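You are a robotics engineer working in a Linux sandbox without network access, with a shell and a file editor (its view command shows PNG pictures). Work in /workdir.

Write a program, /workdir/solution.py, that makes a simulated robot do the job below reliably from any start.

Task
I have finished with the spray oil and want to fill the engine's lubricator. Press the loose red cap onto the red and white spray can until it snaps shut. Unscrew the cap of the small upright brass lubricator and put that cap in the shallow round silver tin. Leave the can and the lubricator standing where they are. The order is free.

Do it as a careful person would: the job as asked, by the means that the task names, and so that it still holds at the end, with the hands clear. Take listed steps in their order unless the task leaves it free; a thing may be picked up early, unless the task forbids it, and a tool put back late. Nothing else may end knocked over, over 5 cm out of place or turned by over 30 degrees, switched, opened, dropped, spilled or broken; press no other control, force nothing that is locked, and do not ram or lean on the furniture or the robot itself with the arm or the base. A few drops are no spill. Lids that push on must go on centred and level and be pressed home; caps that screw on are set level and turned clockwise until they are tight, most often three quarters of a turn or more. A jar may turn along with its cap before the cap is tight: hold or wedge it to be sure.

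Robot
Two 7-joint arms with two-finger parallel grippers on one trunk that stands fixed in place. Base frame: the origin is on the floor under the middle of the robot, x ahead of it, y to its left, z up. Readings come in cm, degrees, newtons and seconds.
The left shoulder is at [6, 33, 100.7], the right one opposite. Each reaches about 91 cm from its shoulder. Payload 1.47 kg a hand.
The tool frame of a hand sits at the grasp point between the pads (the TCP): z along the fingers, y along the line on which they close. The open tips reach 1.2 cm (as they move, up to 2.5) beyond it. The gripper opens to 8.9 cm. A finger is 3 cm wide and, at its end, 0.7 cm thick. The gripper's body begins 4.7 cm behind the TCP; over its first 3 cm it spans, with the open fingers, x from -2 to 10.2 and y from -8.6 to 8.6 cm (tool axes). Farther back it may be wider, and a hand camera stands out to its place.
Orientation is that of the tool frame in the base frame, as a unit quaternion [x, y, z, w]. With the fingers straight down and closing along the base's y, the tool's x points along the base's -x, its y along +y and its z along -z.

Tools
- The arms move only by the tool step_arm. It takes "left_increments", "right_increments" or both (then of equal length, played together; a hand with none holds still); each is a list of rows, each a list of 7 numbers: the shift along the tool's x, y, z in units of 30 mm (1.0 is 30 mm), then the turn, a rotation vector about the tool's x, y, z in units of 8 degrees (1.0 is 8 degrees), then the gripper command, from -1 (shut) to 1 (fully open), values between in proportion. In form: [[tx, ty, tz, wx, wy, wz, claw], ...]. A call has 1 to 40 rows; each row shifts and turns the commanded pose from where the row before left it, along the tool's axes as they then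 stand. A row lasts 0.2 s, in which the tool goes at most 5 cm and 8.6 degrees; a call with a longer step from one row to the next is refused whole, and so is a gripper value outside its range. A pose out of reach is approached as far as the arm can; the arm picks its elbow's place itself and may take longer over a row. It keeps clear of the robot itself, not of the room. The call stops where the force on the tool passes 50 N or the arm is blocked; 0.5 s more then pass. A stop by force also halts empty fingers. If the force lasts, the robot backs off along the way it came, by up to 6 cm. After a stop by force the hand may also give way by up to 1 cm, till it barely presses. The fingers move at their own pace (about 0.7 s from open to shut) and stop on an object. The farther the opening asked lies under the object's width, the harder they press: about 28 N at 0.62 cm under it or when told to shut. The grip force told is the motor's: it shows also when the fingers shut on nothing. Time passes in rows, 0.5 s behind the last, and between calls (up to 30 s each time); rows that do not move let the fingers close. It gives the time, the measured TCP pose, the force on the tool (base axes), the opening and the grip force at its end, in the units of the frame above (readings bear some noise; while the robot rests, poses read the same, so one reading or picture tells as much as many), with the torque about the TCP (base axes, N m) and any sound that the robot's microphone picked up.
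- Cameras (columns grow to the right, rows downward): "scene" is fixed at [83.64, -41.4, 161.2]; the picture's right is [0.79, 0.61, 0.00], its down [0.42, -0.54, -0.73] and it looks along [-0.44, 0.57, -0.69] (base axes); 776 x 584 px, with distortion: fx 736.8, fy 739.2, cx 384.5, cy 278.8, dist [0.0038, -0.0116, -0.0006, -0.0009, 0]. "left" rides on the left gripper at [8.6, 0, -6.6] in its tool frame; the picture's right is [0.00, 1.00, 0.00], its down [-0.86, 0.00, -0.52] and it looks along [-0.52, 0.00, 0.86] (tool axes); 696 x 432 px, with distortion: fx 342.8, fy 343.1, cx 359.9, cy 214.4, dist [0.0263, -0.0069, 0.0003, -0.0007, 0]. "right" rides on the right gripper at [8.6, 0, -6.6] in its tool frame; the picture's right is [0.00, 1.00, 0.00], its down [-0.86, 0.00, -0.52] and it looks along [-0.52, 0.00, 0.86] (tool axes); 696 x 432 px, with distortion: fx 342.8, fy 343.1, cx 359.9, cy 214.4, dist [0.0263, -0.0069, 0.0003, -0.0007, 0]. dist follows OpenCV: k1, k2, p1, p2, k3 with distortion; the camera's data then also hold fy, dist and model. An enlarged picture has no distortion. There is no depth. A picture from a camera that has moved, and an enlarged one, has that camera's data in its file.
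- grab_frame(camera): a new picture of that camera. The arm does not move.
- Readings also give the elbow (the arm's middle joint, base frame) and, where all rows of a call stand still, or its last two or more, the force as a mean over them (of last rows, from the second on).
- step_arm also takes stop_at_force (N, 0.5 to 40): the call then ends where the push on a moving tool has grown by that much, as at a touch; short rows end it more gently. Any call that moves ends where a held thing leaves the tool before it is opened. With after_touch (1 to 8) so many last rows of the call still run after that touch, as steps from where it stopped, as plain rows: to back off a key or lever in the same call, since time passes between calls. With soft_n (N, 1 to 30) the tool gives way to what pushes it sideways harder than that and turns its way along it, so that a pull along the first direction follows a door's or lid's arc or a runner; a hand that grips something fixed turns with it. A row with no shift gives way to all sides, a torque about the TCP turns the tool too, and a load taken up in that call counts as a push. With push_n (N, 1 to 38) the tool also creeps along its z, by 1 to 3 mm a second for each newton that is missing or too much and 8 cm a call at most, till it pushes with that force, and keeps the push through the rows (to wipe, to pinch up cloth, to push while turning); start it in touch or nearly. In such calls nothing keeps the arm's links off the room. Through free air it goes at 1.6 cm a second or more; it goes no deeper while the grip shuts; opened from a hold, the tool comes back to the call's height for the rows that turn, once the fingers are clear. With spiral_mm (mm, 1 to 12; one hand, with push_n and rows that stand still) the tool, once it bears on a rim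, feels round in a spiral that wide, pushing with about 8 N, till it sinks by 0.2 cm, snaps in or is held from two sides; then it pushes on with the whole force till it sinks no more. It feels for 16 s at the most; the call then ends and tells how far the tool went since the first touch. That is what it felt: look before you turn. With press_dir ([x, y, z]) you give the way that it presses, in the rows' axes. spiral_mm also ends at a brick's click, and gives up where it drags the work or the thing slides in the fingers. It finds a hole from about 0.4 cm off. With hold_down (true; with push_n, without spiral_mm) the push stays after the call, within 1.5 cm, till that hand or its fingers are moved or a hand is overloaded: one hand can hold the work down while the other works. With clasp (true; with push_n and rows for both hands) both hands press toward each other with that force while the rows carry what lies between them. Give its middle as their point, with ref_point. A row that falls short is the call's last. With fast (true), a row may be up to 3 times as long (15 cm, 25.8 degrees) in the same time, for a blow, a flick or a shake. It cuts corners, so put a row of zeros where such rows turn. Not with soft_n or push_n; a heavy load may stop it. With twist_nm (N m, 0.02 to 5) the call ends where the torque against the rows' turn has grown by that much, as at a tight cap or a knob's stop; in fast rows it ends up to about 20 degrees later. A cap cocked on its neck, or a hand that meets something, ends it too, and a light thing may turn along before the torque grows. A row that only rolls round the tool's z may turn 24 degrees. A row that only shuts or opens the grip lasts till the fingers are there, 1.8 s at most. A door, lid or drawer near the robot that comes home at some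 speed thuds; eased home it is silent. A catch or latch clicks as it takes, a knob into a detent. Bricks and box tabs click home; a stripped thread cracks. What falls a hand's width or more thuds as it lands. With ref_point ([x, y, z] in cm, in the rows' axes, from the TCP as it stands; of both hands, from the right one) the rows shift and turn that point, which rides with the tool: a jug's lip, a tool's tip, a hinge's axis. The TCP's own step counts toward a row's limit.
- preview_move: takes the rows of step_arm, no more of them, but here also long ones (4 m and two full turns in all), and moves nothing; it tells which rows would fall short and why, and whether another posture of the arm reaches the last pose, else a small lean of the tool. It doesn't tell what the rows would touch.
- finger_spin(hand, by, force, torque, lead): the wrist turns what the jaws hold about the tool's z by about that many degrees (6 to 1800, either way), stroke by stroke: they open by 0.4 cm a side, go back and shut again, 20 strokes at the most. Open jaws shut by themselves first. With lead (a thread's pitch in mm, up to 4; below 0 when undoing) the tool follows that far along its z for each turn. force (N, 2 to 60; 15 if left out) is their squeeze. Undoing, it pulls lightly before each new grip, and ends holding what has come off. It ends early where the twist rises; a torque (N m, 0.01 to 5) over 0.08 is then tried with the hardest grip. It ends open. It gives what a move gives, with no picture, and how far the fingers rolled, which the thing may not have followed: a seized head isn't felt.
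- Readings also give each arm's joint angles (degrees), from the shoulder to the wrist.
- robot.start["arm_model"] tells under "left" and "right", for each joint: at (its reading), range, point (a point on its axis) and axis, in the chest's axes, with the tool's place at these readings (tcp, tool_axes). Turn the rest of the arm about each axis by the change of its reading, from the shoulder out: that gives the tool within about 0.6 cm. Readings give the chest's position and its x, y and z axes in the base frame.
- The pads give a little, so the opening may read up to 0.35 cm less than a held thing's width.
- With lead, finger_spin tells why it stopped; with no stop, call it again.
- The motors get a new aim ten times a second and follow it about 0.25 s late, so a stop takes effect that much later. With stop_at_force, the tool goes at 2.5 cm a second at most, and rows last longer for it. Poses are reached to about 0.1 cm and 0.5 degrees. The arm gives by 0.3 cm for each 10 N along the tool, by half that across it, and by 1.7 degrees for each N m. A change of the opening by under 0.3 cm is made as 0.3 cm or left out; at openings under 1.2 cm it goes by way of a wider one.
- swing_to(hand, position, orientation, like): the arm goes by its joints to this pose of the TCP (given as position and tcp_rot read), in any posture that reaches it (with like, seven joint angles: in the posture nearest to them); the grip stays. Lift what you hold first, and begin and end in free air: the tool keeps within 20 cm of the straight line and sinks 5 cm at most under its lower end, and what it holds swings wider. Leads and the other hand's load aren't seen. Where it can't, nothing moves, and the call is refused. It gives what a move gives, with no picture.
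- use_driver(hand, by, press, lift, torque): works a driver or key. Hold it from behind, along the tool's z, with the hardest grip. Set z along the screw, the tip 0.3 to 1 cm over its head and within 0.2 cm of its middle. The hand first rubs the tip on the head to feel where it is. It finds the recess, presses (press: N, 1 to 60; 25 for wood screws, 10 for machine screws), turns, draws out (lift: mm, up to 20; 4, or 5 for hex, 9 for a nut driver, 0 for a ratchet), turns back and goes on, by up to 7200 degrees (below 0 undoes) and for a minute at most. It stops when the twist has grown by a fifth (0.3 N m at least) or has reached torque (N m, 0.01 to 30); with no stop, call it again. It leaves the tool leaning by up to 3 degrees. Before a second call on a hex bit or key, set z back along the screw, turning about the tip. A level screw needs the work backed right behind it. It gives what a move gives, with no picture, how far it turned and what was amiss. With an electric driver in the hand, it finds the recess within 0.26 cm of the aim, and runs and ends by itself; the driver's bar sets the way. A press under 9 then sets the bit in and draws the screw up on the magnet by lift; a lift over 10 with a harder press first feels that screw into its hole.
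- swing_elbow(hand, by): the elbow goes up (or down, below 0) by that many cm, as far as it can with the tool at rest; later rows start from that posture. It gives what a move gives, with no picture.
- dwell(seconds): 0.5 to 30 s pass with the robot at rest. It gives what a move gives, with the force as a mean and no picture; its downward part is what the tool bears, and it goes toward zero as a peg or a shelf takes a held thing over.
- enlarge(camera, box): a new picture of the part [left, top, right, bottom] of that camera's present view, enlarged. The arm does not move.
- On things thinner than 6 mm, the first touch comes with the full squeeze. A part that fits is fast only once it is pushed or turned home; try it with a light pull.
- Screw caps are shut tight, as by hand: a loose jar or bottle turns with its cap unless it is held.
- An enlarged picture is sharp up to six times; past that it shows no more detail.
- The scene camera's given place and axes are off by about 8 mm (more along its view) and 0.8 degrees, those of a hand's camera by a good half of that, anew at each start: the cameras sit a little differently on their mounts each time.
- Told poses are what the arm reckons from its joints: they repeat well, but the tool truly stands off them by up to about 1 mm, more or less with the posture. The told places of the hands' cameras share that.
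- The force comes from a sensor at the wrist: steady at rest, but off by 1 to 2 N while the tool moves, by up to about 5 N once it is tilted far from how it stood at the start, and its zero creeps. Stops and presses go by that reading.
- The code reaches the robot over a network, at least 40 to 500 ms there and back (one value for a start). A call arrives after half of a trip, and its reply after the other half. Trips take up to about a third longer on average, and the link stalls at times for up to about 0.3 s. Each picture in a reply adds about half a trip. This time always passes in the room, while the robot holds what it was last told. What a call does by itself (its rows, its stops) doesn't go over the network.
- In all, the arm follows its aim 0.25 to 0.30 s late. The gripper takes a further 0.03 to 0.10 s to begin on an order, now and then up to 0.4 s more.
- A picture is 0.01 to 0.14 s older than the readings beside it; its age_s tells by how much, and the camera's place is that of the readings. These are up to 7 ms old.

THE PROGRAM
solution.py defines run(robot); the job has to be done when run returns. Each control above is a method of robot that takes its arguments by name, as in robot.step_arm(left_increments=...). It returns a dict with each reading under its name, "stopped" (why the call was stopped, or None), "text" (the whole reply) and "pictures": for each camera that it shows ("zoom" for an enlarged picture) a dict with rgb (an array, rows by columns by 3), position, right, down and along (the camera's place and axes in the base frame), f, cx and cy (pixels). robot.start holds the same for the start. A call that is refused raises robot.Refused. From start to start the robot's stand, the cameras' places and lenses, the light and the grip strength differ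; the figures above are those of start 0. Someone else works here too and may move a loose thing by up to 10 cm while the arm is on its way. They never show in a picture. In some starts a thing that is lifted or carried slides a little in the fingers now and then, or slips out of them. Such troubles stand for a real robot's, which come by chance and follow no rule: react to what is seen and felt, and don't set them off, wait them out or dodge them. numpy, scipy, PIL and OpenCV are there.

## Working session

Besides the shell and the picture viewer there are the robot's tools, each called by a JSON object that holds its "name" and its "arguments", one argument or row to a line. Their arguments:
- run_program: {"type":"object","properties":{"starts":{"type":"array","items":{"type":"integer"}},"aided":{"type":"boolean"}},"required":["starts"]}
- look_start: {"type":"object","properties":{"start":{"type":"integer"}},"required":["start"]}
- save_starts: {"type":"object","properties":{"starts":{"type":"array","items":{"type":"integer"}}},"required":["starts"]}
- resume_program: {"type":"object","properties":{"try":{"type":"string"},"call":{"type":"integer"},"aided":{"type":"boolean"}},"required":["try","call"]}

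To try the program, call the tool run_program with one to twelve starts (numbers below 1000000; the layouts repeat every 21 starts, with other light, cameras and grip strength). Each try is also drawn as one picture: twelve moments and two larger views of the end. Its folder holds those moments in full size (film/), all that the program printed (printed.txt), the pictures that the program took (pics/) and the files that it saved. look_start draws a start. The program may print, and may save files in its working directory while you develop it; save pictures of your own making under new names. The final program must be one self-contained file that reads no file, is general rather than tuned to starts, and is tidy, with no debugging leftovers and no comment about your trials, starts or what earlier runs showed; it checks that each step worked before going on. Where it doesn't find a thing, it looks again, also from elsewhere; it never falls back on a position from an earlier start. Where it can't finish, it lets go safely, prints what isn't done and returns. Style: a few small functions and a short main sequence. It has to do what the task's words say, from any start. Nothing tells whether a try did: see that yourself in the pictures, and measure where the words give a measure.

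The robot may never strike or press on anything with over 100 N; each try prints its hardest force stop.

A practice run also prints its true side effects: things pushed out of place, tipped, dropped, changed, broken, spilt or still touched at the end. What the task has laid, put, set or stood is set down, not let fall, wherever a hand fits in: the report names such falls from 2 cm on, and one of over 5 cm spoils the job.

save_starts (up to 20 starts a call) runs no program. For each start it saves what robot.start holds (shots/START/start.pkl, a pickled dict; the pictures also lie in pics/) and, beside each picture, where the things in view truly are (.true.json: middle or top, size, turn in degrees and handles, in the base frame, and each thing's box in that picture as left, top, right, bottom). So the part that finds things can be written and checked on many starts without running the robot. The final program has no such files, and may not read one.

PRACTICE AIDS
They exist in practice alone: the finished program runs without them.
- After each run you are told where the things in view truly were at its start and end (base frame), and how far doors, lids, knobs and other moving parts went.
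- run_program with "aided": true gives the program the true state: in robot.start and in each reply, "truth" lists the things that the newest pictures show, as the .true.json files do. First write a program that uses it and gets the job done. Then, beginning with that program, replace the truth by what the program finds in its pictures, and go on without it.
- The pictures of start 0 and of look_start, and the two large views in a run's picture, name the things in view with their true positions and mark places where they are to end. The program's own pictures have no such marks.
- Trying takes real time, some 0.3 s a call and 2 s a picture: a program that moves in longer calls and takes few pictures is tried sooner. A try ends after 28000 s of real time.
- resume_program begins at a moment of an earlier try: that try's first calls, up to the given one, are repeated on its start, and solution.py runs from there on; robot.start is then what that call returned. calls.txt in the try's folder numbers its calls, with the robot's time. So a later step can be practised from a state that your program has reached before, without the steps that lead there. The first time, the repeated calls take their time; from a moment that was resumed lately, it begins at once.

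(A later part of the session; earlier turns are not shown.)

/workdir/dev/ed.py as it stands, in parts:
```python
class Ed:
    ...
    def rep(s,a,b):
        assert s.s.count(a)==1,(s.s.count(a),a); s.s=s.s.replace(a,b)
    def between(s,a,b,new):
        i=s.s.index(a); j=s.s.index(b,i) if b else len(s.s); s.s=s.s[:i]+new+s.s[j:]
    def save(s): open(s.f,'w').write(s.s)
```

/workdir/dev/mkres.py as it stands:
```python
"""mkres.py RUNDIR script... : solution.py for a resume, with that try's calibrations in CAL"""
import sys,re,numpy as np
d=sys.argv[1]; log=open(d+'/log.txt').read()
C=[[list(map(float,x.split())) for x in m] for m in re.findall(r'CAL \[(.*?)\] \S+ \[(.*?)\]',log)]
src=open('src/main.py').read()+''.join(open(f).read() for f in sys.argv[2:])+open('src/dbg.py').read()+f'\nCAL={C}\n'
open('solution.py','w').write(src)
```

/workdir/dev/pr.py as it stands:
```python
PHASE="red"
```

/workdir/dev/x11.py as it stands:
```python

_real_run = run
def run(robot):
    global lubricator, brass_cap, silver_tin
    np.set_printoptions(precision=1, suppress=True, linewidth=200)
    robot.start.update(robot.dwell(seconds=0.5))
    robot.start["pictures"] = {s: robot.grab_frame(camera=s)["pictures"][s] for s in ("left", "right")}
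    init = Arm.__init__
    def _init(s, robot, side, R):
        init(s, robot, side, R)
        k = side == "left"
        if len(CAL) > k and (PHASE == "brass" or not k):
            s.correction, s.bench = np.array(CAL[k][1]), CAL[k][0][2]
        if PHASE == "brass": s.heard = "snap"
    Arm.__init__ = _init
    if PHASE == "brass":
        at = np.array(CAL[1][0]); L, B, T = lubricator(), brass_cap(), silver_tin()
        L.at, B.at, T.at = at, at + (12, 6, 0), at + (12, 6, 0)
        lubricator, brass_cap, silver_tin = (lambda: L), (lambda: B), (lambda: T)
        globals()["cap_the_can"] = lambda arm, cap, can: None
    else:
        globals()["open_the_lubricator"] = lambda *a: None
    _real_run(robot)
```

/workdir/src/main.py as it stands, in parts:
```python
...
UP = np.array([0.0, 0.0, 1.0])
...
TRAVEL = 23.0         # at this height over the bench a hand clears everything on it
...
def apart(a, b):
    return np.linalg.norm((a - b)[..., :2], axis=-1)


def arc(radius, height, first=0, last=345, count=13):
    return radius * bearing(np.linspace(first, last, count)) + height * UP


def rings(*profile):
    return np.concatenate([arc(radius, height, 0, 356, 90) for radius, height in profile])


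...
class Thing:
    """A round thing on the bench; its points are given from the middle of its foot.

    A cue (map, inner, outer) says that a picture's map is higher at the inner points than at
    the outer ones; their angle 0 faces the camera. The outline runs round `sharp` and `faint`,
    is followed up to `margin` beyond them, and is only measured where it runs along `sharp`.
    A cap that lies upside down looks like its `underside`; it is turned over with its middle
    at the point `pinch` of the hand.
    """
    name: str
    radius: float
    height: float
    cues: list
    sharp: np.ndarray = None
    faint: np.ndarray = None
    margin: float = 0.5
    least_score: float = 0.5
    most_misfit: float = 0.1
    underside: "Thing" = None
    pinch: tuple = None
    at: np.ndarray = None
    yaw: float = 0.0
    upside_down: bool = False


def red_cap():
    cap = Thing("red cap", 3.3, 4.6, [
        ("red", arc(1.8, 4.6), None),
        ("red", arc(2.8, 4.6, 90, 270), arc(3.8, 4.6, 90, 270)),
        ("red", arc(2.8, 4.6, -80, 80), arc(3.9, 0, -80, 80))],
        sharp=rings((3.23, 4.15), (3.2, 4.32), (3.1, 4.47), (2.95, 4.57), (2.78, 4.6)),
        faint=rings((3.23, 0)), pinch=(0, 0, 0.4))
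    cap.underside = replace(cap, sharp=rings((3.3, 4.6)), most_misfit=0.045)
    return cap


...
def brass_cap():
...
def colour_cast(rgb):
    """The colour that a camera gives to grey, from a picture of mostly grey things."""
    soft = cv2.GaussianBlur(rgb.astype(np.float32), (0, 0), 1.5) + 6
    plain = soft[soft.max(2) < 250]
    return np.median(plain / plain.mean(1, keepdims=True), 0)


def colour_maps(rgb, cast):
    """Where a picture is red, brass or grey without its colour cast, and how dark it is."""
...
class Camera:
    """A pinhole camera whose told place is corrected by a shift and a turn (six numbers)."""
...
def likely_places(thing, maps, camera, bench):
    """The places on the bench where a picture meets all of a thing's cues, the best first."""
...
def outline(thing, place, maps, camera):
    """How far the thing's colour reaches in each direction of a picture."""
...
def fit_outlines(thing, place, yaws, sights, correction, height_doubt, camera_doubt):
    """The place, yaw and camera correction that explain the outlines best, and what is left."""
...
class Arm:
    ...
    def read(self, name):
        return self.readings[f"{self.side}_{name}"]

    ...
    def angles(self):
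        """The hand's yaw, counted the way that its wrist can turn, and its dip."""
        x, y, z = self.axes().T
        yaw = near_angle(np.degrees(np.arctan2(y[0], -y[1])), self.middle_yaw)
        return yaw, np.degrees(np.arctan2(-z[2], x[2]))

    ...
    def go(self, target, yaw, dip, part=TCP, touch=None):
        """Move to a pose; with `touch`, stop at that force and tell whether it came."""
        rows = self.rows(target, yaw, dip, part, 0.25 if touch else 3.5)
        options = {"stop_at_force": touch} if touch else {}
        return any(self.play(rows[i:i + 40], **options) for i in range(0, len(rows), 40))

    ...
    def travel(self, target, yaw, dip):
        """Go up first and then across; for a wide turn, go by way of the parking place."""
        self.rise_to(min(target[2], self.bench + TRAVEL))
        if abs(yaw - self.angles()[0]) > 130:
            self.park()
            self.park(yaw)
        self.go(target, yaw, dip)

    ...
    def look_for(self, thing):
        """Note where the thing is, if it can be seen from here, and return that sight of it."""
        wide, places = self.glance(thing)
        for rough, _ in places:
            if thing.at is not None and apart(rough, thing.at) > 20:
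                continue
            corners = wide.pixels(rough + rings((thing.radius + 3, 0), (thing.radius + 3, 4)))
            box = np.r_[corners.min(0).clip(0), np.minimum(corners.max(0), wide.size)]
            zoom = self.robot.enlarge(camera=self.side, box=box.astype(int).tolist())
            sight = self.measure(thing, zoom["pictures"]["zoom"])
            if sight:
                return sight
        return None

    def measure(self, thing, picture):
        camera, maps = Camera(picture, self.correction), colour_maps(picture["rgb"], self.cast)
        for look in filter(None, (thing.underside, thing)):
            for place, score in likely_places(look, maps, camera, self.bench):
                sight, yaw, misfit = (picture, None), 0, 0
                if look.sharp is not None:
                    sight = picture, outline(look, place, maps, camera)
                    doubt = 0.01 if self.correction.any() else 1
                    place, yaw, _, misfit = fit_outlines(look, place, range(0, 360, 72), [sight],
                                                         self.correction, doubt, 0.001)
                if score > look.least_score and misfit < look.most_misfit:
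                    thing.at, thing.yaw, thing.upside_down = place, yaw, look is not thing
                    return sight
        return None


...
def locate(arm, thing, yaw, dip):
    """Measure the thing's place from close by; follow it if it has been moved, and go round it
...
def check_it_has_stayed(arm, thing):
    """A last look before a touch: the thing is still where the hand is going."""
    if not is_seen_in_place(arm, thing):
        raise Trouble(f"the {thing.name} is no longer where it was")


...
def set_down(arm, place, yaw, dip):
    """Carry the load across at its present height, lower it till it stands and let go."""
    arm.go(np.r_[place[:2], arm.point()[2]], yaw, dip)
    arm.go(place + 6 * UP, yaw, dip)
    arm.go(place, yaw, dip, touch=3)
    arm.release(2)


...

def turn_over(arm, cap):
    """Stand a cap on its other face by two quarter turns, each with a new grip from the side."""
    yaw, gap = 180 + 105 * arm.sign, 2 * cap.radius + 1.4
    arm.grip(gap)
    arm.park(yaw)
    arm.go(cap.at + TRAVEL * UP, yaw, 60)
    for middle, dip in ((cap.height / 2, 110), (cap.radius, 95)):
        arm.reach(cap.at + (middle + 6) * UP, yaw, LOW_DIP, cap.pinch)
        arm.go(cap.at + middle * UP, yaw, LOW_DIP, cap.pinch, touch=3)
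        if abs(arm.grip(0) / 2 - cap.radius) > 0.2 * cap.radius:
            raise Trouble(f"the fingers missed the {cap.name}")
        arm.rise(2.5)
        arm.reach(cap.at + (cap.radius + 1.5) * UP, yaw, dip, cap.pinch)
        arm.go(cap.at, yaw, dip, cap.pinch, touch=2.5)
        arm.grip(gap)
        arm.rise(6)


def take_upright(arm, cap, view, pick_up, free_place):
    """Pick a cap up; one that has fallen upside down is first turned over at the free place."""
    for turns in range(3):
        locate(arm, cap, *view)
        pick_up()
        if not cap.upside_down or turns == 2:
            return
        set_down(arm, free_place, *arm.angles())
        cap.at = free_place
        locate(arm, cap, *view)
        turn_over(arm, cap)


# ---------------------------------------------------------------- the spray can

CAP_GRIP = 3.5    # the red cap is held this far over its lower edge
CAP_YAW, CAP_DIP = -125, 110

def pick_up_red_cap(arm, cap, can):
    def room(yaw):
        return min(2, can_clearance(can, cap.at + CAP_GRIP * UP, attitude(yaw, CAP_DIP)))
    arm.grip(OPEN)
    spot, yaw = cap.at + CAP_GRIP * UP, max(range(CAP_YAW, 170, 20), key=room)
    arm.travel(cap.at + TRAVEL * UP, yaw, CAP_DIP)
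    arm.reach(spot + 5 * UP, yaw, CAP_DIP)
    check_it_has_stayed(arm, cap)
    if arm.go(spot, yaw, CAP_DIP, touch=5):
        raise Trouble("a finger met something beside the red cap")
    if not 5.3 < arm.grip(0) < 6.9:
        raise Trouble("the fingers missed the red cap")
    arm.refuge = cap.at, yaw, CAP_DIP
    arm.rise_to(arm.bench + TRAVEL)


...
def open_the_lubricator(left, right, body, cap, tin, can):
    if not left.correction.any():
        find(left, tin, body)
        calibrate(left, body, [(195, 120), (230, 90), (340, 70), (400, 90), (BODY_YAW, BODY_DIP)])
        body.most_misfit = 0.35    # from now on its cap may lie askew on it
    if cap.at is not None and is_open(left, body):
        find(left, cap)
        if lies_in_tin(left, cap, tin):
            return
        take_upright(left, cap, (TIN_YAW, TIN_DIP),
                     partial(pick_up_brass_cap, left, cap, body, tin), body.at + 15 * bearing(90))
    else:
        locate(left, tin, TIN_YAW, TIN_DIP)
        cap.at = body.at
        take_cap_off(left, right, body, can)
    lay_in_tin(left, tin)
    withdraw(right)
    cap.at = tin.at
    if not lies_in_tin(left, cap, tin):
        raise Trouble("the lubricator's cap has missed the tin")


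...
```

```bash
cd /workdir && cat > dev/fp.py <<'E'
import sys,glob,json,numpy as np,cv2,collections,random
sys.path.insert(0,'src'); from main import *
from multiprocessing import Pool
def load(f):
    j=json.load(open(f[:-4]+'.json')); j=j.get('camera',j)
    rgb=cv2.imread(f)[:,:,::-1]
    return dict(rgb=rgb,position=np.array(j['position']),right=np.array(j['right']),down=np.array(j['down']),along=np.array(j['along']),f=j['f'],cx=j['cx'],cy=j['cy'])
def one(d):
    out=[]
    import re
    C=[[list(map(float,x.split())) for x in m] for m in re.findall(r'CAL \[(.*?)\] \S+ \[(.*?)\]',open(d+'/log.txt').read())]
    if len(C)<2: return out
    body=np.array(C[-1][0])
    for side,T,k in (('left',brass_cap(),-1),('right',red_cap(),0)):
        fs=sorted(glob.glob(f'{d}/pics/*_{side}.png'))
        cast=colour_cast(load(fs[0])['rgb'])
        for f in fs:
            p=load(f); cam=Camera(p,np.array(C[k][1]))
            for pl,s in likely_places(T,colour_maps(p['rgb'],cast),cam,88.):
                out.append((side,*(pl-body+(57.5,15,0))[:2],s,f))
    return out
if __name__=='__main__':
    ds=sorted(glob.glob('runs/06[34]_*')+glob.glob('runs/052_*'))
    R=sum(Pool(6).map(one,ds),[])
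    for side in ('left','right'):
        B=collections.defaultdict(list)
        for r in R:
            if r[0]==side: B[(round(r[1]/4)*4,round(r[2]/4)*4)].append(r[3])
        print(side,[(k,len(v),round(max(v),2)) for k,v in sorted(B.items()) if max(v)>0.4])
E
ls runs/064_start135/pics | head -3; cat runs/064_start135/pics/$(ls runs/064_start135/pics | grep json | sed -n 3p) | head -c 600; nproc; time python3 dev/fp.py 2>&1 | sed 's/np.float64//g' | tail -8
```

```text
000_left.json
000_left.png
000_right.json
{"position": [73.53, -55.32, 152.07], "right": [0.9163, 0.4004, 0.0], "down": [0.2435, -0.5573, -0.7938], "along": [-0.3179, 0.7274, -0.6082], "f": 811.4, "cx": 384.5, "cy": 278.8, "fy": 814.1, "dist": [0.0038, -0.0116, -0.0006, -0.0009, 0], "model": "radial", "age_s": 0.086}2
left [((28, -12), 2, (0.64)), ((28, -8), 5, (0.72)), ((28, -4), 2, (0.72)), ((28, 28), 2, (0.71)), ((28, 32), 1, (0.62)), ((28, 36), 1, (0.6)), ((32, -8), 5, (0.72)), ((32, -4), 5, (0.72)), ((32, 28), 6, (0.72)), ((32, 32), 4, (0.7)), ((32, 36), 1, (0.64)), ((36, -8), 1, (0.63)), ((36, 28), 1, (0.65)), ((36, 32), 20, (0.72)), ((40, -4), 13, (0.52)), ((40, 0), 19, (0.5)), ((40, 4), 19, (0.5)), ((40, 8), 102, (0.68)), ((40, 12), 148, (0.7)), ((40, 16), 94, (0.68)), ((40, 20), 24, (0.7)), ((40, 24), 66, (0.72)), ((40, 28), 65, (0.72)), ((40, 32), 32, (0.45)), ((40, 36), 24, (0.59)), ((40, 40), 14, (0.55)), ((40, 44), 4, (0.49)), ((40, 48), 12, (0.56)), ((40, 52), 11, (0.5)), ((40, 64), 10, (0.43)), ((40, 76), 1, (0.47)), ((40, 88), 5, (0.48)), ((52, 12), 1, (0.66)), ((56, 12), 79, (0.72)), ((56, 16), 570, (1.0)), ((56, 20), 3, (1.0)), ((56, 48), 2, (0.69)), ((60, -12), 1, (0.69)), ((60, 12), 96, (1.0)), ((60, 16), 129, (0.98)), ((60, 20), 9, (1.0)), ((60, 24), 27, (1.0)), ((60, 28), 4, (1.0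)), ((64, 8), 2, (0.62)), ((64, 20), 9, (1.0)), ((64, 32), 1, (0.72)), ((68, -24), 2, (0.69)), ((68, 0), 5, (0.8)), ((68, 4), 15, (0.91)), ((68, 8), 1, (0.81)), ((68, 16), 5, (1.0)), ((68, 20), 212, (1.0)), ((68, 40), 1, (0.73)), ((68, 56), 1, (0.63)), ((72, -44), 4, (0.73)), ((72, -28), 57, (0.7)), ((72, -24), 12, (0.84)), ((72, -20), 82, (0.79)), ((72, -16), 4, (0.75)), ((72, 0), 5, (0.68)), ((72, 20), 13, (0.64)), ((72, 24), 2, (0.63)), ((72, 72), 1, (0.74)), ((76, -20), 3, (0.67)), ((76, -16), 1, (0.59)), ((76, -4), 28, (0.85)), ((76, 0), 121, (0.95)), ((76, 4), 12, (0.85)), ((76, 8), 8, (0.76)), ((80, 0), 2, (0.46)), ((80, 4), 24, (0.69)), ((80, 8), 9, (0.84)), ((80, 64), 1, (0.91)), ((80, 68), 2, (0.78)), ((88, -40), 38, (0.79)), ((88, -36), 114, (0.81)), ((88, -32), 25, (0.78)), ((92, -40), 7, (0.8)), ((92, -36), 26, (0.79)), ((92, 28), 1, (0.74)), ((92, 48), 1, (0.66)), ((96, 20), 26, (0.97)), ((96, 24), 216, (0.96)), ((96, 28), 10, (0.8)), ((96, 40), 94, (0.97)), ((100, 20), 41, (0.89)), ((100, 24), 261, (1.0)), ((100, 28), 453, (0.99)), ((100, 40), 221, (0.98)), ((104, -96), 1, (0.52)), ((104, -36), 1, (0.8)), ((108, 20), 35, (0.85)), ((108, 24), 55, (0.88)), ((108, 28), 40, (0.82)), ((112, 0), 6, (0.64)), ((112, 8), 1, (0.52)), ((112, 20), 2, (0.68)), ((112, 24), 6, (0.78)), ((112, 28), 3, (0.72)), ((112, 32), 1, (0.67)), ((116, 0), 2, (0.7)), ((116, 24), 10, (0.85)), ((116, 28), 1, (0.59)), ((116, 100), 1, (0.72)), ((120, -68), 1, (0.51)), ((120, -40), 1, (0.73)), ((120, -8), 2, (0.67)), ((120, 80), 1, (0.64)), ((120, 100), 1, (0.68)), ((120, 104), 1, (0.69))]
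right [((44, -16), 6, (1.0)), ((48, -36), 4, (1.0)), ((48, -32), 21, (1.0)), ((48, -16), 5, (0.49)), ((52, -16), 39, (1.0)), ((52, -12), 6, (1.0)), ((56, -24), 3, (1.0)), ((56, -20), 7, (1.0)), ((56, -16), 4, (1.0)), ((60, -16), 409, (1.0)), ((68, 8), 1, (0.46)), ((72, -68), 250, (0.46)), ((72, -64), 48, (0.42)), ((72, 12), 32, (0.46)), ((72, 32), 5, (0.51)), ((76, -84), 17, (0.47)), ((76, -80), 1, (0.52)), ((76, -72), 15, (0.61)), ((76, -68), 4, (0.46)), ((76, 44), 3, (0.44)), ((80, 28), 2, (0.52)), ((84, -60), 10, (0.63)), ((84, -56), 2, (0.64)), ((88, -64), 31, (0.77)), ((88, -60), 48, (0.73)), ((88, -56), 24, (0.75)), ((88, -52), 4, (0.43)), ((92, -64), 16, (0.75)), ((92, -60), 24, (0.68)), ((92, -56), 15, (0.55)), ((108, -100), 2, (0.46))]
real	2m10.445s
user	4m3.997s
sys	0m12.544s
```

```bash
cd /workdir && python3 - <<'E'
import cv2,numpy as np,glob
T=[]
for d in ('058_start6','052_start11','052_start1'):
    fs=sorted(glob.glob(f'runs/{d}/pics/*_right.png'))
    # last right-camera pictures of a search round
    sel=fs[-9:-3]
    T.append(np.hstack([cv2.resize(cv2.imread(f),(232,144),interpolation=cv2.INTER_AREA) for f in sel]))
cv2.imwrite('m.png',np.vstack(T))
E
```

```text
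(no output)
```

View /workdir/m.png

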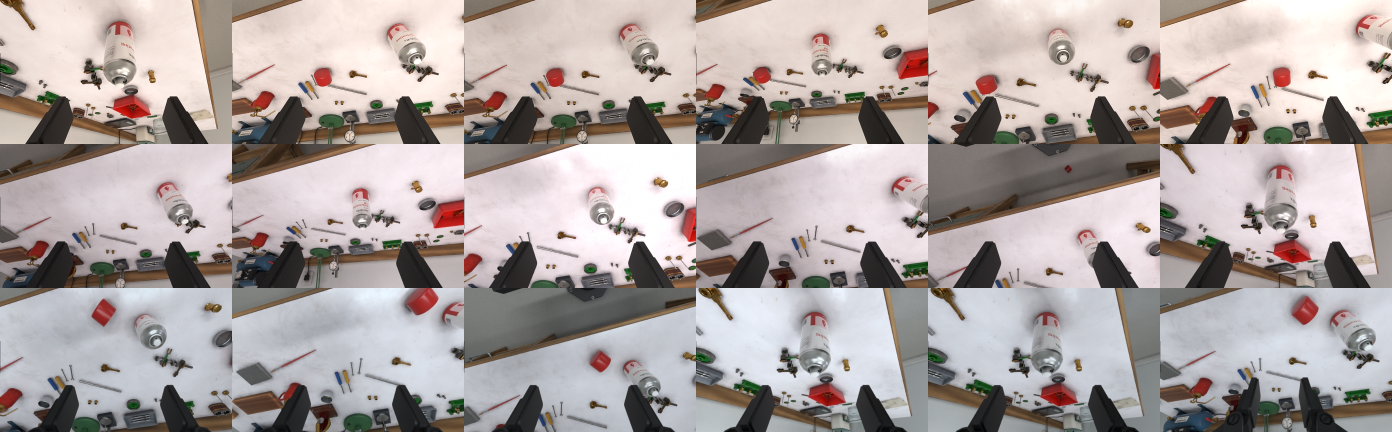

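```bash
cd /workdir && cat dev/ed.py | head -20 && python3 - <<'E'
import sys; sys.path.insert(0,'dev')
from ed import Ed
e=Ed()
e.rep('''    A cap that lies upside down looks like its `underside`; it is turned over with its middle
    at the point `pinch` of the hand.
''','''    A fallen cap shows its `flank` or its `underside` and needs one or two quarter `turns`, made
    with its middle at the point `pinch` of the hand. It is sought within `roam` of its last place.
''')
e.rep('''    underside: "Thing" = None
    pinch: tuple = None
''','''    roam: float = 20
    flank: "Thing" = None
    underside: "Thing" = None
    pinch: tuple = None
''')
e.rep('''    upside_down: bool = False
''','''    turns: int = 0
''')
e.rep('''        faint=rings((3.23, 0)), pinch=(0, 0, 0.4))
    cap.underside = replace(cap, sharp=rings((3.3, 4.6)), most_misfit=0.045)
''','''        faint=rings((3.23, 0)), roam=35, pinch=(0, 0, 0.4))
    lying = np.concatenate([cap.sharp, cap.faint])[:, ::-1] + (-2.3, 0, 3.23)
    cap.flank = replace(cap, sharp=lying, faint=arc(0, 3), margin=2.5)
    cap.underside = replace(cap, sharp=rings((3.3, 4.6)), most_misfit=0.045)
''')
e.rep('apart(rough, thing.at) > 20:','apart(rough, thing.at) > thing.roam:')
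e.rep('''        for look in filter(None, (thing.underside, thing)):
            for place, score in likely_places(look, maps, camera, self.bench):
''','''        for turns, look in ((2, thing.underside), (0, thing), (1, thing.flank)):
            for place, score in likely_places(look, maps, camera, self.bench) if look else ():
''')
e.rep('thing.at, thing.yaw, thing.upside_down = place, yaw, look is not thing','thing.at, thing.yaw, thing.turns = place, yaw, turns')
e.rep('''def turn_over(arm, cap):
    """Stand a cap on its other face by two quarter turns, each with a new grip from the side."""
    yaw, gap = 180 + 105 * arm.sign, 2 * cap.radius + 1.4
''','''def turn_over(arm, cap, yaw):
    """Give a fallen cap its quarter turns, each with a new grip from the side."""
    gap, stages = 2 * cap.radius + 1.4, ((cap.height / 2, 110), (cap.radius, 95))
''')
e.rep('for middle, dip in ((cap.height / 2, 110), (cap.radius, 95)):','for middle, dip in stages[2 - cap.turns:]:')
e.between('def take_upright','# ---------------------------------------------------------------- the spray can','''def take_upright(arm, cap, view, pick_up, free_place):
    """Pick a cap up; one that has fallen over is first stood upright at the free place."""
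    yaw = 180 + 105 * arm.sign
    for tries_left in (3, 2, 1, 0):
        locate(arm, cap, *view)
        pick_up()
        if not cap.turns or not tries_left:
            return
        if cap.turns == 1:    # its axis has to lie along the turning hand
            arm.travel(free_place + TRAVEL * UP, yaw, arm.angles()[1])
        set_down(arm, free_place, *arm.angles())
        cap.at = free_place
        locate(arm, cap, *view)
        turn_over(arm, cap, yaw)


''')
e.rep('''    spot, yaw = cap.at + CAP_GRIP * UP, max(range(CAP_YAW, 170, 20), key=room)
''','''    yaws = np.arange(CAP_YAW, 170, 20)
    if cap.turns == 1:    # the fingers have to close across its axis
        yaws = np.arange(CAP_YAW + (cap.yaw - CAP_YAW) % 180, 170, 180)
    spot, yaw = cap.at + CAP_GRIP * UP, max(yaws, key=room)
''')
e.rep('        cap.at = body.at\n','        cap.at = (body.at + tin.at) / 2    # should it slip out, it is sought round its way\n')
e.save()
E
git diff --no-index --stat src/main_v5.py src/main.py; sed -n '/^def take_upright/,/^def put_red/p' src/main.py; awk 'length>100' src/main.py; grep -n "dwell" runs/052_start1/calls.txt | head; tail -3 runs/058_start6/calls.txt; grep -n "left the tool" runs/058_start6/log.txt | cut -c1-120
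```

```text
class Ed:
    def __init__(s,f='src/main.py'): s.f=f; s.s=open(f).read()
    def rep(s,a,b):
        assert s.s.count(a)==1,(s.s.count(a),a); s.s=s.s.replace(a,b)
    def between(s,a,b,new):
        i=s.s.index(a); j=s.s.index(b,i) if b else len(s.s); s.s=s.s[:i]+new+s.s[j:]
    def save(s): open(s.f,'w').write(s.s)
def take_upright(arm, cap, view, pick_up, free_place):
    """Pick a cap up; one that has fallen over is first stood upright at the free place."""
    yaw = 180 + 105 * arm.sign
    for tries_left in (3, 2, 1, 0):
        locate(arm, cap, *view)
        pick_up()
        if not cap.turns or not tries_left:
            return
        if cap.turns == 1:    # its axis has to lie along the turning hand
            arm.travel(free_place + TRAVEL * UP, yaw, arm.angles()[1])
        set_down(arm, free_place, *arm.angles())
        cap.at = free_place
        locate(arm, cap, *view)
        turn_over(arm, cap, yaw)


# ---------------------------------------------------------------- the spray can

CAP_GRIP = 3.5    # the red cap is held this far over its lower edge
CAP_YAW, CAP_DIP = -125, 110


def pick_up_red_cap(arm, cap, can):
    def room(yaw):
        return min(2, can_clearance(can, cap.at + CAP_GRIP * UP, attitude(yaw, CAP_DIP)))
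    arm.grip(OPEN)
    yaws = np.arange(CAP_YAW, 170, 20)
    if cap.turns == 1:    # the fingers have to close across its axis
        yaws = np.arange(CAP_YAW + (cap.yaw - CAP_YAW) % 180, 170, 180)
    spot, yaw = cap.at + CAP_GRIP * UP, max(yaws, key=room)
    arm.travel(cap.at + TRAVEL * UP, yaw, CAP_DIP)
    arm.reach(spot + 5 * UP, yaw, CAP_DIP)
    check_it_has_stayed(arm, cap)
    if arm.go(spot, yaw, CAP_DIP, touch=5):
        raise Trouble("a finger met something beside the red cap")
    if not 5.3 < arm.grip(0) < 6.9:
        raise Trouble("the fingers missed the red cap")
    arm.refuge = cap.at, yaw, CAP_DIP
    arm.rise_to(arm.bench + TRAVEL)


def put_red_cap_on(arm, can):
43:43 77.3 s dwell
432:432 826.8 s dwell
290 568.5 s step_arm
291 570.3 s step_arm
292 571.4 s step_arm
39:188 pick_up_red_cap r n6 [ 58.8 -13.4 111. ] [-105.  110.] F[-0.2, 0.1, -0.1] Mz-0.02 g0.0 J113 STOP stopped in row 6bash: git: command not found
```

```bash
cd /workdir && cat > dev/fl.py <<'E'
import sys,glob,json,re,numpy as np,cv2
sys.path.insert(0,'src'); sys.path.insert(0,'dev')
import main; from main import *; from fp import load
np.set_printoptions(precision=1,suppress=True)
for d,cal in [a.split(':') for a in sys.argv[1:]]:
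    C=[[list(map(float,x.split())) for x in m] for m in re.findall(r'CAL \[(.*?)\] \S+ \[(.*?)\]',open(f'runs/{cal}/log.txt').read())]
    cast=colour_cast(load(sorted(glob.glob(f'runs/{d}/pics/*_right.png'))[0])['rgb'])
    fs=sorted(glob.glob(f'runs/{d}/pics/*.png')); out=[]; seen=set()
    for a,f in zip(fs,fs[1:]):
        if 'zoom' not in a: last=a
        if 'zoom' in f and 'right' in last:
            p=load(f); key=tuple((p['position']/2).round())+tuple((p['along']*10).round())
            if key in seen: continue
            seen.add(key)
            corr=np.array(C[0][1]); cam=Camera(p,corr); maps=colour_maps(p['rgb'],cast); T=red_cap(); row=[]
            for n,look in (('D',T.underside),('U',T),('S',T.flank)):
                for pl,s in likely_places(look,maps,cam,C[0][0][2])[:1]:
                    q,yaw,_,m=fit_outlines(look,pl,range(0,360,72),[(p,outline(look,pl,maps,cam))],corr,.01,.001)
                    row.append(f"{n} {s:.2f} {q[:2]} {yaw%360:.0f} {m:.3f}")
            if row: print(d,f[-12:-9],' | '.join(row))
E
python3 dev/fl.py 052_start1:052_start1 058_start6:039_start6 052_start11:052_start11 039_start9:039_start9
```

```text
052_start1 012 D 1.00 [ 58.6 -12. ] 11 0.088 | U 1.00 [ 58.9 -11.9] 0 0.012 | S 1.00 [ 58.2 -12.2] 199 0.299
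052_start1 015 D 1.00 [ 58.5 -11.9] 127 0.096 | U 1.00 [ 58.9 -12. ] 211 0.010 | S 1.00 [ 57.9 -11.6] 152 0.319
052_start1 019 D 1.00 [ 58.8 -11.8] 298 0.105 | U 1.00 [ 58.9 -12. ] 70 0.010 | S 1.00 [ 59. -12.] 76 0.430
052_start1 024 D 1.00 [ 58.8 -12.1] 46 0.145 | U 1.00 [ 58.9 -12. ] 286 0.007 | S 1.00 [ 58.8 -12. ] 216 0.477
052_start1 028 D 1.00 [ 59.  -12.2] 288 0.105 | U 1.00 [ 58.9 -12. ] 288 0.006 | S 1.00 [ 58.8 -12.2] 269 0.395
052_start1 032 D 1.00 [ 58.7 -12.3] 216 0.088 | U 1.00 [ 58.9 -12. ] 292 0.008 | S 1.00 [ 58.1 -12.6] 220 0.316
052_start1 039 D 1.00 [ 58.6 -12.3] 44 0.088 | U 1.00 [ 58.9 -12. ] 145 0.006 | S 1.00 [ 58.2 -12.7] 221 0.327
052_start1 077 D 0.77 [ 50.5 -11.6] 212 0.257 | U 0.77 [ 50.8 -11.8] 144 0.230 | S 0.77 [ 50.3 -11.5] 217 0.072
052_start1 081 D 0.53 [ 50.4 -11.5] 123 0.451 | U 0.53 [ 50.5 -11.8] 286 0.404 | S 0.53 [ 50.2 -11.5] 216 0.044
052_start1 085 D 0.72 [ 50.6 -10.9] 157 0.249 | U 0.72 [ 50.7 -10.6] 352 0.252 | S 0.72 [ 50.3 -11.2] 216 0.266
052_start1 088 D 1.00 [ 50.6 -11.4] 347 0.306 | U 1.00 [ 50.9 -11.4] 141 0.346 | S 1.00 [ 50.4 -11.5] 216 0.027
052_start1 185 D 0.77 [ 50.5 -11.7] 72 0.257 | U 0.77 [ 50.8 -11.9] 72 0.230 | S 0.77 [ 50.3 -11.5] 217 0.074
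058_start6 086 D 0.97 [ 58.5 -13.1] 350 0.250 | U 0.97 [ 58.7 -12.7] 305 0.338 | S 0.97 [ 57.9 -13.8] 216 1.098
058_start6 092 D 1.00 [ 58.7 -13.5] 71 0.009 | U 1.00 [ 59.  -13.5] 145 0.071 | S 1.00 [ 58.2 -13.7] 199 0.293
058_start6 099 D 0.98 [ 58.5 -12.6] 16 0.159 | U 0.98 [ 58.4 -12.2] 213 0.186 | S 0.98 [ 58.8 -13.5] 274 0.818
058_start6 111 D 1.00 [ 58.7 -13.5] 145 0.006 | U 1.00 [ 58.5 -13.3] 267 0.098 | S 1.00 [ 59.4 -13.2] 354 0.909
052_start11 011 D 1.00 [ 63.7 -16.9] 13 0.081 | U 1.00 [ 64.1 -17. ] 357 0.009 | S 1.00 [ 63.1 -16.8] 171 0.244
052_start11 015 D 1.00 [ 63.6 -16.8] 123 0.097 | U 1.00 [ 64.  -16.9] 348 0.009 | S 1.00 [ 63.  -16.5] 152 0.326
052_start11 019 D 1.00 [ 63.8 -16.8] 276 0.117 | U 1.00 [ 64.  -16.9] 0 0.010 | S 1.00 [ 63.8 -16.9] 140 0.453
052_start11 023 D 1.00 [ 63.9 -17. ] 306 0.141 | U 1.00 [ 64.  -16.9] 74 0.008 | S 1.00 [ 64.1 -16.9] 4 0.478
052_start11 026 D 1.00 [ 64.1 -17.1] 228 0.121 | U 1.00 [ 63.9 -16.9] 358 0.007 | S 1.00 [ 63.9 -17.1] 278 0.423
052_start11 030 D 1.00 [ 63.7 -17.3] 341 0.090 | U 1.00 [ 64. -17.] 1 0.005 | S 1.00 [ 63.3 -17.6] 220 0.347
039_start9 011 D 1.00 [ 58.9 -16.9] 314 0.086 | U 1.00 [ 59.2 -16.9] 142 0.011 | S 1.00 [ 58.6 -17. ] 5 0.310
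039_start9 015 D 1.00 [ 58.7 -16.8] 315 0.090 | U 1.00 [ 59.1 -16.9] 359 0.005 | S 1.00 [ 58.2 -16.5] 151 0.322
039_start9 019 D 1.00 [ 58.9 -16.8] 359 0.115 | U 1.00 [ 59.1 -17. ] 219 0.010 | S 1.00 [ 59.2 -17. ] 74 0.441
039_start9 023 D 1.00 [ 59. -17.] 358 0.143 | U 1.00 [ 59.1 -17. ] 214 0.006 | S 1.00 [ 59. -17.] 217 0.476
039_start9 026 D 1.00 [ 59.2 -17.1] 157 0.119 | U 1.00 [ 59.1 -17. ] 359 0.007 | S 1.00 [ 59.  -16.8] 75 0.424
039_start9 030 D 1.00 [ 58.8 -17.3] 276 0.094 | U 1.00 [ 59.1 -17. ] 150 0.005 | S 1.00 [ 58.3 -17.6] 219 0.339
```

```bash
cd /workdir && python3 dev/mkres.py runs/052_start1 dev/model.py dev/x11.py dev/pr.py && head -2 runs/058_start6/calls.txt; awk '$2>180 && $2<196' runs/058_start6/calls.txt
```

```text
1 1.1 s step_arm
2 3.2 s step_arm
93 183.8 s step_arm
94 185.8 s step_arm
95 188.0 s step_arm
96 189.0 s step_arm
97 190.2 s step_arm
98 191.5 s step_arm
99 194.1 s step_arm
100 195.2 s step_arm
```

{"name": "resume_program", "arguments": {
  "try": "052_start1",
  "call": 43
}}

```text
start 1: the program ran to its end; ended at 765 s after 294 calls; force stops 0; side effects: none; picture: runs/065_start1/film.png
truly, at the start (base frame, cm): penetrating oil can middle [57.5, 0.0, 96.1], turned -90.0 degrees; brass lubricator middle [57.5, 19.4, 89.7], turned -90.0 degrees; lid middle [59.0, -12.0, 90.3], turned -90.0 degrees; lubricator cap middle [57.5, 20.0, 91.8], turned -90.0 degrees
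truly, at the end (base frame, cm): penetrating oil can middle [57.5, 0.0, 96.1], turned -90.0 degrees; brass lubricator middle [57.5, 19.4, 89.7], turned -90.0 degrees; lubricator cap middle [57.5, 20.0, 91.8], turned -90.0 degrees; lid middle [50.3, -11.5, 91.2], turned -54.0 degrees; 5 BA spanner middle [70.0, -33.0, 88.1], turned -20.0 degrees; nut tin middle [69.5, 26.0, 88.8], turned -90.0 degrees; 7 BA spanner middle [70.5, -36.5, 88.1], turned -8.0 degrees; oil brush middle [60.5, -58.5, 88.5], turned -78.0 degrees
Trouble: the red cap is no longer where it was
Trouble: the red cap is no longer where it was
Trouble: the red cap is no longer where it was
Trouble: the red cap is no longer where it was
Trouble: the red cap is no longer where it was
Trouble: the red cap is no longer where it was
Trouble: the red cap is no longer where it was
Trouble: the red cap is no longer where it was
Not done: the red cap is not snapped onto the spray can
```

```bash
cd /workdir && grep -v " search \| locate \| withdraw " runs/065_start1/log.txt | cut -c1-120 | head -12; python3 - <<'E'
import sys,glob,re,numpy as np,cv2
sys.path.insert(0,'src'); sys.path.insert(0,'dev')
from main import *; from fp import load
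np.set_printoptions(precision=1,suppress=True)
C=[[list(map(float,x.split())) for x in m] for m in re.findall(r'CAL \[(.*?)\] \S+ \[(.*?)\]',open('runs/052_start1/log.txt').read())]
fs=sorted(glob.glob('runs/065_start1/pics/*_right.png')); cast=colour_cast(load(fs[0])['rgb'])
T=red_cap(); S=replace(T,cues=[("red",arc(1.5,3.2),None),("red",arc(2,3.2),arc(5.3,3.2))])
ims=[]
for f in fs[:8]:
    p=load(f); cam=Camera(p,np.array(C[0][1])); m=colour_maps(p['rgb'],cast)
    print(f[-13:],p['position'],[(a[:2],round(float(b),2)) for a,b in likely_places(T,m,cam,88.)][:1],[(a[:2],round(float(b),2)) for a,b in likely_places(S,m,cam,88.)][:2])
    ims.append(cv2.resize(cv2.imread(f),(300,186),interpolation=cv2.INTER_AREA))
cv2.imwrite('m.png',np.hstack(ims[1:6]))
E
```

```text
   measure spray can [1.0, 0.38] True [57.5  0.2 87.9] 203 misfit 0.008
   measure red cap [1.0] True [ 50.2 -11.3  87.9] 216 misfit 0.030
   measure spray can [1.0] True [57.4  0.  87.9] 145 misfit 0.007
   measure red cap [1.0] False [ 50.2 -11.3  87.9] 216 misfit 0.713
   measure red cap [1.0] True [ 50.2 -11.3  87.9] 216 misfit 0.029
   measure red cap [0.59] True [ 50.2 -11.3  87.9] 215 misfit 0.039
160 pick_up_red_cap r n1 [ 52.2 -16.7 111. ] [-70. 110.] F[-0.4, 0.5, 0.2] Mz-0.01 g8.9 J77   
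164 pick_up_red_cap r n15 [ 50.2 -11.4 110.9] [ 35. 110.] F[-0.4, 0.4, -0.2] Mz0.05 g8.9 J-13   
166 pick_up_red_cap r n5 [ 50.2 -11.3  96.4] [ 35. 110.] F[-0.5, 0.4, 0.5] Mz0.06 g8.9 J-11   
   measure spray can [1.0, 0.38] True [57.5  0.2 87.9] 289 misfit 0.006
   measure red cap [1.0] True [ 50.2 -11.3  87.9] 216 misfit 0.027
   measure spray can [1.0] True [57.4  0.  87.9] 225 misfit 0.003
060_right.png [ 51.4  -8.5 114.1] [] [(array([72.2, 28.9]), 0.62), (array([78.2, 29.3]), 0.54)]
071_right.png [ 38.6 -15.6 125. ] [(array([ 50.2, -11. ]), 1.0)] [(array([ 50.8, -11.2]), 1.0), (array([ 91.5, -52.6]), 0.92)]
075_right.png [ 38.6 -15.5 125. ] [(array([ 50.3, -11.2]), 1.0)] [(array([ 50.6, -11.1]), 1.0), (array([ 71.2, -61.6]), 0.85)]
082_right.png [ 47.7 -13.7 114.1] [] [(array([71.4, 28.5]), 0.62), (array([77.8, 28.8]), 0.54)]
086_right.png [ 41.  -24.6 114.2] [(array([ 50.8, -11.2]), 0.97)] [(array([ 50.7, -11. ]), 1.0), (array([105.4,  26.9]), 0.81)]
093_right.png [ 38.7 -15.6 125.1] [(array([ 50.1, -11.1]), 1.0)] [(array([ 50.7, -11.1]), 1.0), (array([ 71.2, -61.9]), 0.85)]
100_right.png [ 55.8 -26.5 114.2] [(array([ 50.3, -11.2]), 0.59)] [(array([ 50.3, -11. ]), 1.0), (array([85.5, 56.9]), 0.62)]
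106_right.png [58.7 -5.3 99.7] [(array([ 52.5, -10. ]), 0.38)] [(array([ 46.8, -15.3]), 1.0), (array([50.6, -9.9]), 0.54)]
```

View /workdir/m.png

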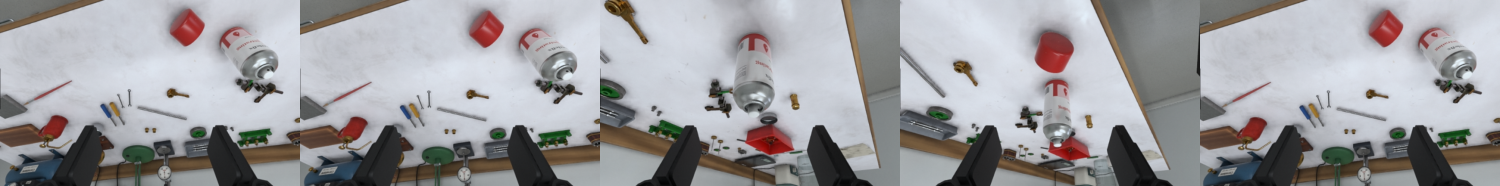

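```bash
cd /workdir && python3 - <<'E'
import sys; sys.path.insert(0,'dev')
from ed import Ed
e=Ed()
e.rep('''    yaws = np.arange(CAP_YAW, 170, 20)
    if cap.turns == 1:    # the fingers have to close across its axis
''','''    yaws, on_its_side = np.arange(CAP_YAW, 170, 20), cap.turns == 1
    if on_its_side:    # the fingers have to close across its axis
''')
e.rep('''    check_it_has_stayed(arm, cap)
    if arm.go(spot, yaw, CAP_DIP, touch=5):''','''    if not on_its_side:
        check_it_has_stayed(arm, cap)
    if arm.go(spot, yaw, CAP_DIP, touch=5):''')
e.save()
E
python3 dev/mkres.py runs/052_start1 dev/model.py dev/x11.py dev/pr.py
```

```text
(no output)
```

{"name": "resume_program", "arguments": {
  "try": "052_start1",
  "call": 43
}}

```text
start 1: the program ran to its end; ended at 295 s after 94 calls; force stops 0; side effects: none; picture: runs/066_start1/film.png
truly, at the start (base frame, cm): penetrating oil can middle [57.5, 0.0, 96.1], turned -90.0 degrees; brass lubricator middle [57.5, 19.4, 89.7], turned -90.0 degrees; lid middle [59.0, -12.0, 90.3], turned -90.0 degrees; lubricator cap middle [57.5, 20.0, 91.8], turned -90.0 degrees
truly, at the end (base frame, cm): penetrating oil can middle [57.5, 0.0, 96.1], turned -90.0 degrees; brass lubricator middle [57.5, 19.4, 89.7], turned -90.0 degrees; lubricator cap middle [57.5, 20.0, 91.8], turned -90.0 degrees; lid middle [57.5, 0.0, 103.3], turned -92.0 degrees; 5 BA spanner middle [70.0, -33.0, 88.1], turned -20.0 degrees; nut tin middle [69.5, 26.0, 88.8], turned -90.0 degrees; 7 BA spanner middle [70.5, -36.5, 88.1], turned -8.0 degrees; oil brush middle [60.5, -58.5, 88.5], turned -78.0 degrees
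truly, parts that move: pump strap liner turns from 0 (shut) to 360 (open) degrees: 0 at the start, 0 to 0 on the way, 0 at the end
```

```bash
cd /workdir && python3 dev/mkres.py runs/039_start6 dev/model.py dev/x11.py dev/pr.py && tail -1 solution.py
```

```text
CAL=[[[59.03, -16.97, 88.03], [0.17, 0.13, -0.23, 0.03, 0.2, 0.05]], [[57.44, 15.07, 87.9], [-0.25, 0.22, -0.08, -0.03, -0.29, -0.02]]]
```

{"name": "resume_program", "arguments": {
  "try": "058_start6",
  "call": 99
}}

```text
start 6: the program ran to its end; ended at 724 s after 284 calls; force stops 0; side effects: lubricant can/cap on the floor; lubricant can/cap was dropped, not set down; picture: runs/067_start6/film.png
truly, at the start (base frame, cm): penetrating oil can middle [57.5, -5.0, 96.1], turned -90.0 degrees; brass lubricator middle [57.5, 14.4, 89.7], turned -90.0 degrees; lid middle [59.0, -17.0, 90.3], turned -90.0 degrees; lubricator cap middle [57.5, 15.0, 91.8], turned -90.0 degrees
truly, at the end (base frame, cm): penetrating oil can middle [57.5, -5.0, 96.1], turned -90.0 degrees; brass lubricator middle [57.5, 14.4, 89.7], turned -90.0 degrees; lubricator cap middle [57.5, 15.0, 91.8], turned -90.0 degrees; 5 BA spanner middle [70.0, -38.0, 88.1], turned -20.0 degrees; 7 BA spanner middle [70.5, -41.5, 88.1], turned -8.0 degrees; nut tin middle [69.5, 21.0, 88.8], turned -90.0 degrees; brass pump eccentric middle [71.0, -23.6, 89.0], turned 60.0 degrees; pump strap cap middle [71.0, -23.5, 88.4], turned -124.0 degrees
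truly, parts that move: pump strap liner turns from 0 (shut) to 360 (open) degrees: 0 at the start, 0 to 0 on the way, 0 at the end
Trouble: the red cap is not seen on the can
Trouble: the red cap is not seen on the can
Trouble: the red cap is not seen on the can
Trouble: the red cap is not seen on the can
Trouble: the red cap is not seen on the can
Trouble: the red cap is not seen on the can
Trouble: the red cap is not seen on the can
Trouble: the red cap is not seen on the can
Not done: the red cap is not snapped onto the spray can
```

```bash
cd /workdir && grep -v " search \| locate \| withdraw " runs/067_start6/log.txt | sed -e 's/Mz[^ ]* //; s/  */ /g' | cut -c1-130 | head -50; sed -n 92,104p runs/067_start6/calls.txt; sed -n 30,48p runs/058_start6/log.txt | cut -c1-120
```

```text
 measure spray can [1.0, 0.37] True [57.6 -4.8 88. ] 67 misfit 0.004
 measure red cap [0.46] False None 0 misfit 0.378
 measure red cap [0.64] False None 0 misfit 1.267
 measure red cap [0.46, 0.36] False None 0 misfit 0.467
 measure red cap [] False None 0 misfit 0.467
 measure red cap [0.36] False None 0 misfit 0.953
 measure red cap [0.77] False None 0 misfit 0.791
 measure red cap [0.59] False None 0 misfit 1.147
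 measure red cap [0.47] False None 0 misfit 1.076
 measure red cap [0.36] False None 0 misfit 0.383
 measure spray can [1.0] True [57.6 -4.9 88. ] 0 misfit 0.002
 measure spray can [1.0, 0.41] True [57.6 -4.8 88. ] 7 misfit 0.002
 measure red cap [0.46, 0.33] False None 0 misfit 0.644
 measure red cap [0.54] False None 0 misfit 0.971
 measure red cap [0.46, 0.36] False None 0 misfit 0.471
 measure red cap [0.36] False None 0 misfit 1.022
 measure red cap [0.7, 0.46] False None 0 misfit 0.934
 measure red cap [0.54] False None 0 misfit 1.226
 measure spray can [1.0] True [57.5 -4.9 88. ] 1 misfit 0.005
 measure spray can [1.0, 0.32] True [57.6 -4.8 88. ] 139 misfit 0.002
 measure red cap [0.46] False None 0 misfit 0.380
 measure red cap [0.36] False None 0 misfit 0.748
 measure red cap [0.58] False None 0 misfit 0.784
 measure red cap [0.46, 0.36] False None 0 misfit 0.432
 measure red cap [0.36] False None 0 misfit 1.040
 measure red cap [] False None 0 misfit 1.040
 measure red cap [0.65, 0.46] False None 0 misfit 0.933
 measure spray can [1.0] True [57.5 -5. 88. ] -1 misfit 0.002
 measure spray can [1.0, 0.4] True [57.7 -4.8 88. ] 71 misfit 0.003
 measure red cap [0.46, 0.33] False None 0 misfit 0.678
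 measure red cap [0.36] False None 0 misfit 0.743
 measure red cap [0.54] False None 0 misfit 0.783
 measure red cap [0.46, 0.36] False None 0 misfit 0.496
 measure red cap [] False None 0 misfit 0.496
 measure red cap [0.65, 0.37] False None 0 misfit 0.985
 measure red cap [0.59, 0.46] False None 0 misfit 0.929
 measure spray can [1.0] True [57.5 -5. 88. ] 1 misfit 0.006
 measure spray can [1.0, 0.42] True [57.6 -4.8 88. ] -5 misfit 0.003
 measure red cap [0.46] False None 0 misfit 0.369
 measure red cap [0.36] False None 0 misfit 0.742
 measure red cap [0.58] False None 0 misfit 0.955
 measure red cap [0.46, 0.36] False None 0 misfit 0.874
 measure red cap [0.46] False None 0 misfit 0.498
 measure red cap [0.7, 0.46] False None 0 misfit 0.909
 measure spray can [1.0] True [57.6 -4.9 88. ] 5 misfit 0.007
 measure spray can [1.0, 0.4] True [57.6 -4.8 88. ] -5 misfit 0.002
 measure red cap [0.46] False None 0 misfit 0.412
 measure red cap [0.36] False None 0 misfit 0.707
 measure red cap [0.59] False None 0 misfit 0.868
 measure red cap [0.46, 0.33] False None 0 misfit 0.710
92 178.6 s grab_frame
93 183.8 s step_arm
94 185.8 s step_arm
95 187.9 s step_arm
96 189.0 s step_arm
97 190.0 s step_arm
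98 191.1 s step_arm
99 193.7 s step_arm
100 195.0 s dwell
101 195.3 s grab_frame
102 195.7 s grab_frame
103 197.0 s step_arm
104 198.1 s step_arm
161 locate r n6 [ 40.1 -34.  118.1] [156.  90.] F[0.0, 0.0, 0.2] Mz0.0 g8.84 J-136   
167 locate r n25 [ 40.1 -34.  118.1] [-15.  90.] F[0.0, -0.2, 0.0] Mz-0.01 g8.84 J20   
170 locate r n9 [ 58.8 -19.3 112.6] [-15. 106.] F[0.0, 0.1, 0.1] Mz0.0 g8.84 J28   
   measure red cap [1.0] True [ 58.7 -13.5  88. ] 145 misfit 0.006
173 grip r n1 [ 58.8 -19.3 112.6] [-15. 106.] F[0.0, 0.0, 0.1] Mz-0.01 g8.84 J28   
176 pick_up_red_cap r n14 [ 58.7 -13.5 111. ] [-105.  110.] F[0.4, -0.4, 0.3] Mz0.02 g8.84 J114   
178 pick_up_red_cap r n5 [ 58.8 -13.6  96.5] [-105.  110.] F[0.0, -0.2, -0.2] Mz0.0 g8.84 J105   
184 pick_up_red_cap r n20 [ 58.8 -13.4  91.6] [-105.  110.] F[-0.1, -0.1, 0.2] Mz0.0 g8.84 J101   
186 grip r n1 [ 58.8 -13.4  91.8] [-105.  110.] F[-0.1, -0.4, 2.7] Mz0.02 g5.84 J102   
188 pick_up_red_cap r n6 [ 58.8 -13.4 111. ] [-105.  110.] F[-0.2, 0.1, -0.1] Mz-0.02 g0.0 J113 STOP stopped in row 6 (r
189 grip l n1 [ 40.  34. 118.] [205.  90.] F[0.3, -0.1, -0.2] Mz-0.01 g8.88 J-135   
190 withdraw l n1 [ 40.  34. 118.] [205.  90.] F[0.4, 0.2, 0.0] Mz0.0 g8.88 J[57, -32, -37, 103, -20, 103, -135]   
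192 grip r n1 [ 58.8 -13.4 111. ] [-105.  110.] F[-0.1, -0.1, 0.0] Mz0.0 g1.99 J113  thud 
194 withdraw r n9 [ 39.9 -34.1 118. ] [-105.   90.] F[0.0, 0.0, 0.0] Mz0.0 g1.99 J[20, -24, -16, 104, -6, 99, 110]  thud
195 search r n1 [ 40.  -33.9 118. ] [-105.   90.] F[0.0, -0.2, 0.0] Mz0.01 g1.99 J110  thud 
204 search r n38 [ 40.1 -34.  118. ] [155.  90.] F[0.0, -0.1, 0.0] Mz0.01 g1.99 J-118  thud 
207 search r n6 [ 47.9 -18.1 120. ] [165. 100.] F[0.0, 0.0, 0.0] Mz0.0 g1.99 J-122  thud 
   measure spray can [1.0, 0.38] True [57.6 -4.8 88. ] 210 misfit 0.001
210 search r n1 [ 47.9 -17.8 120. ] [165. 100.] F[0.0, 0.0, -0.1] Mz0.01 g1.99 J-122  thud 
```

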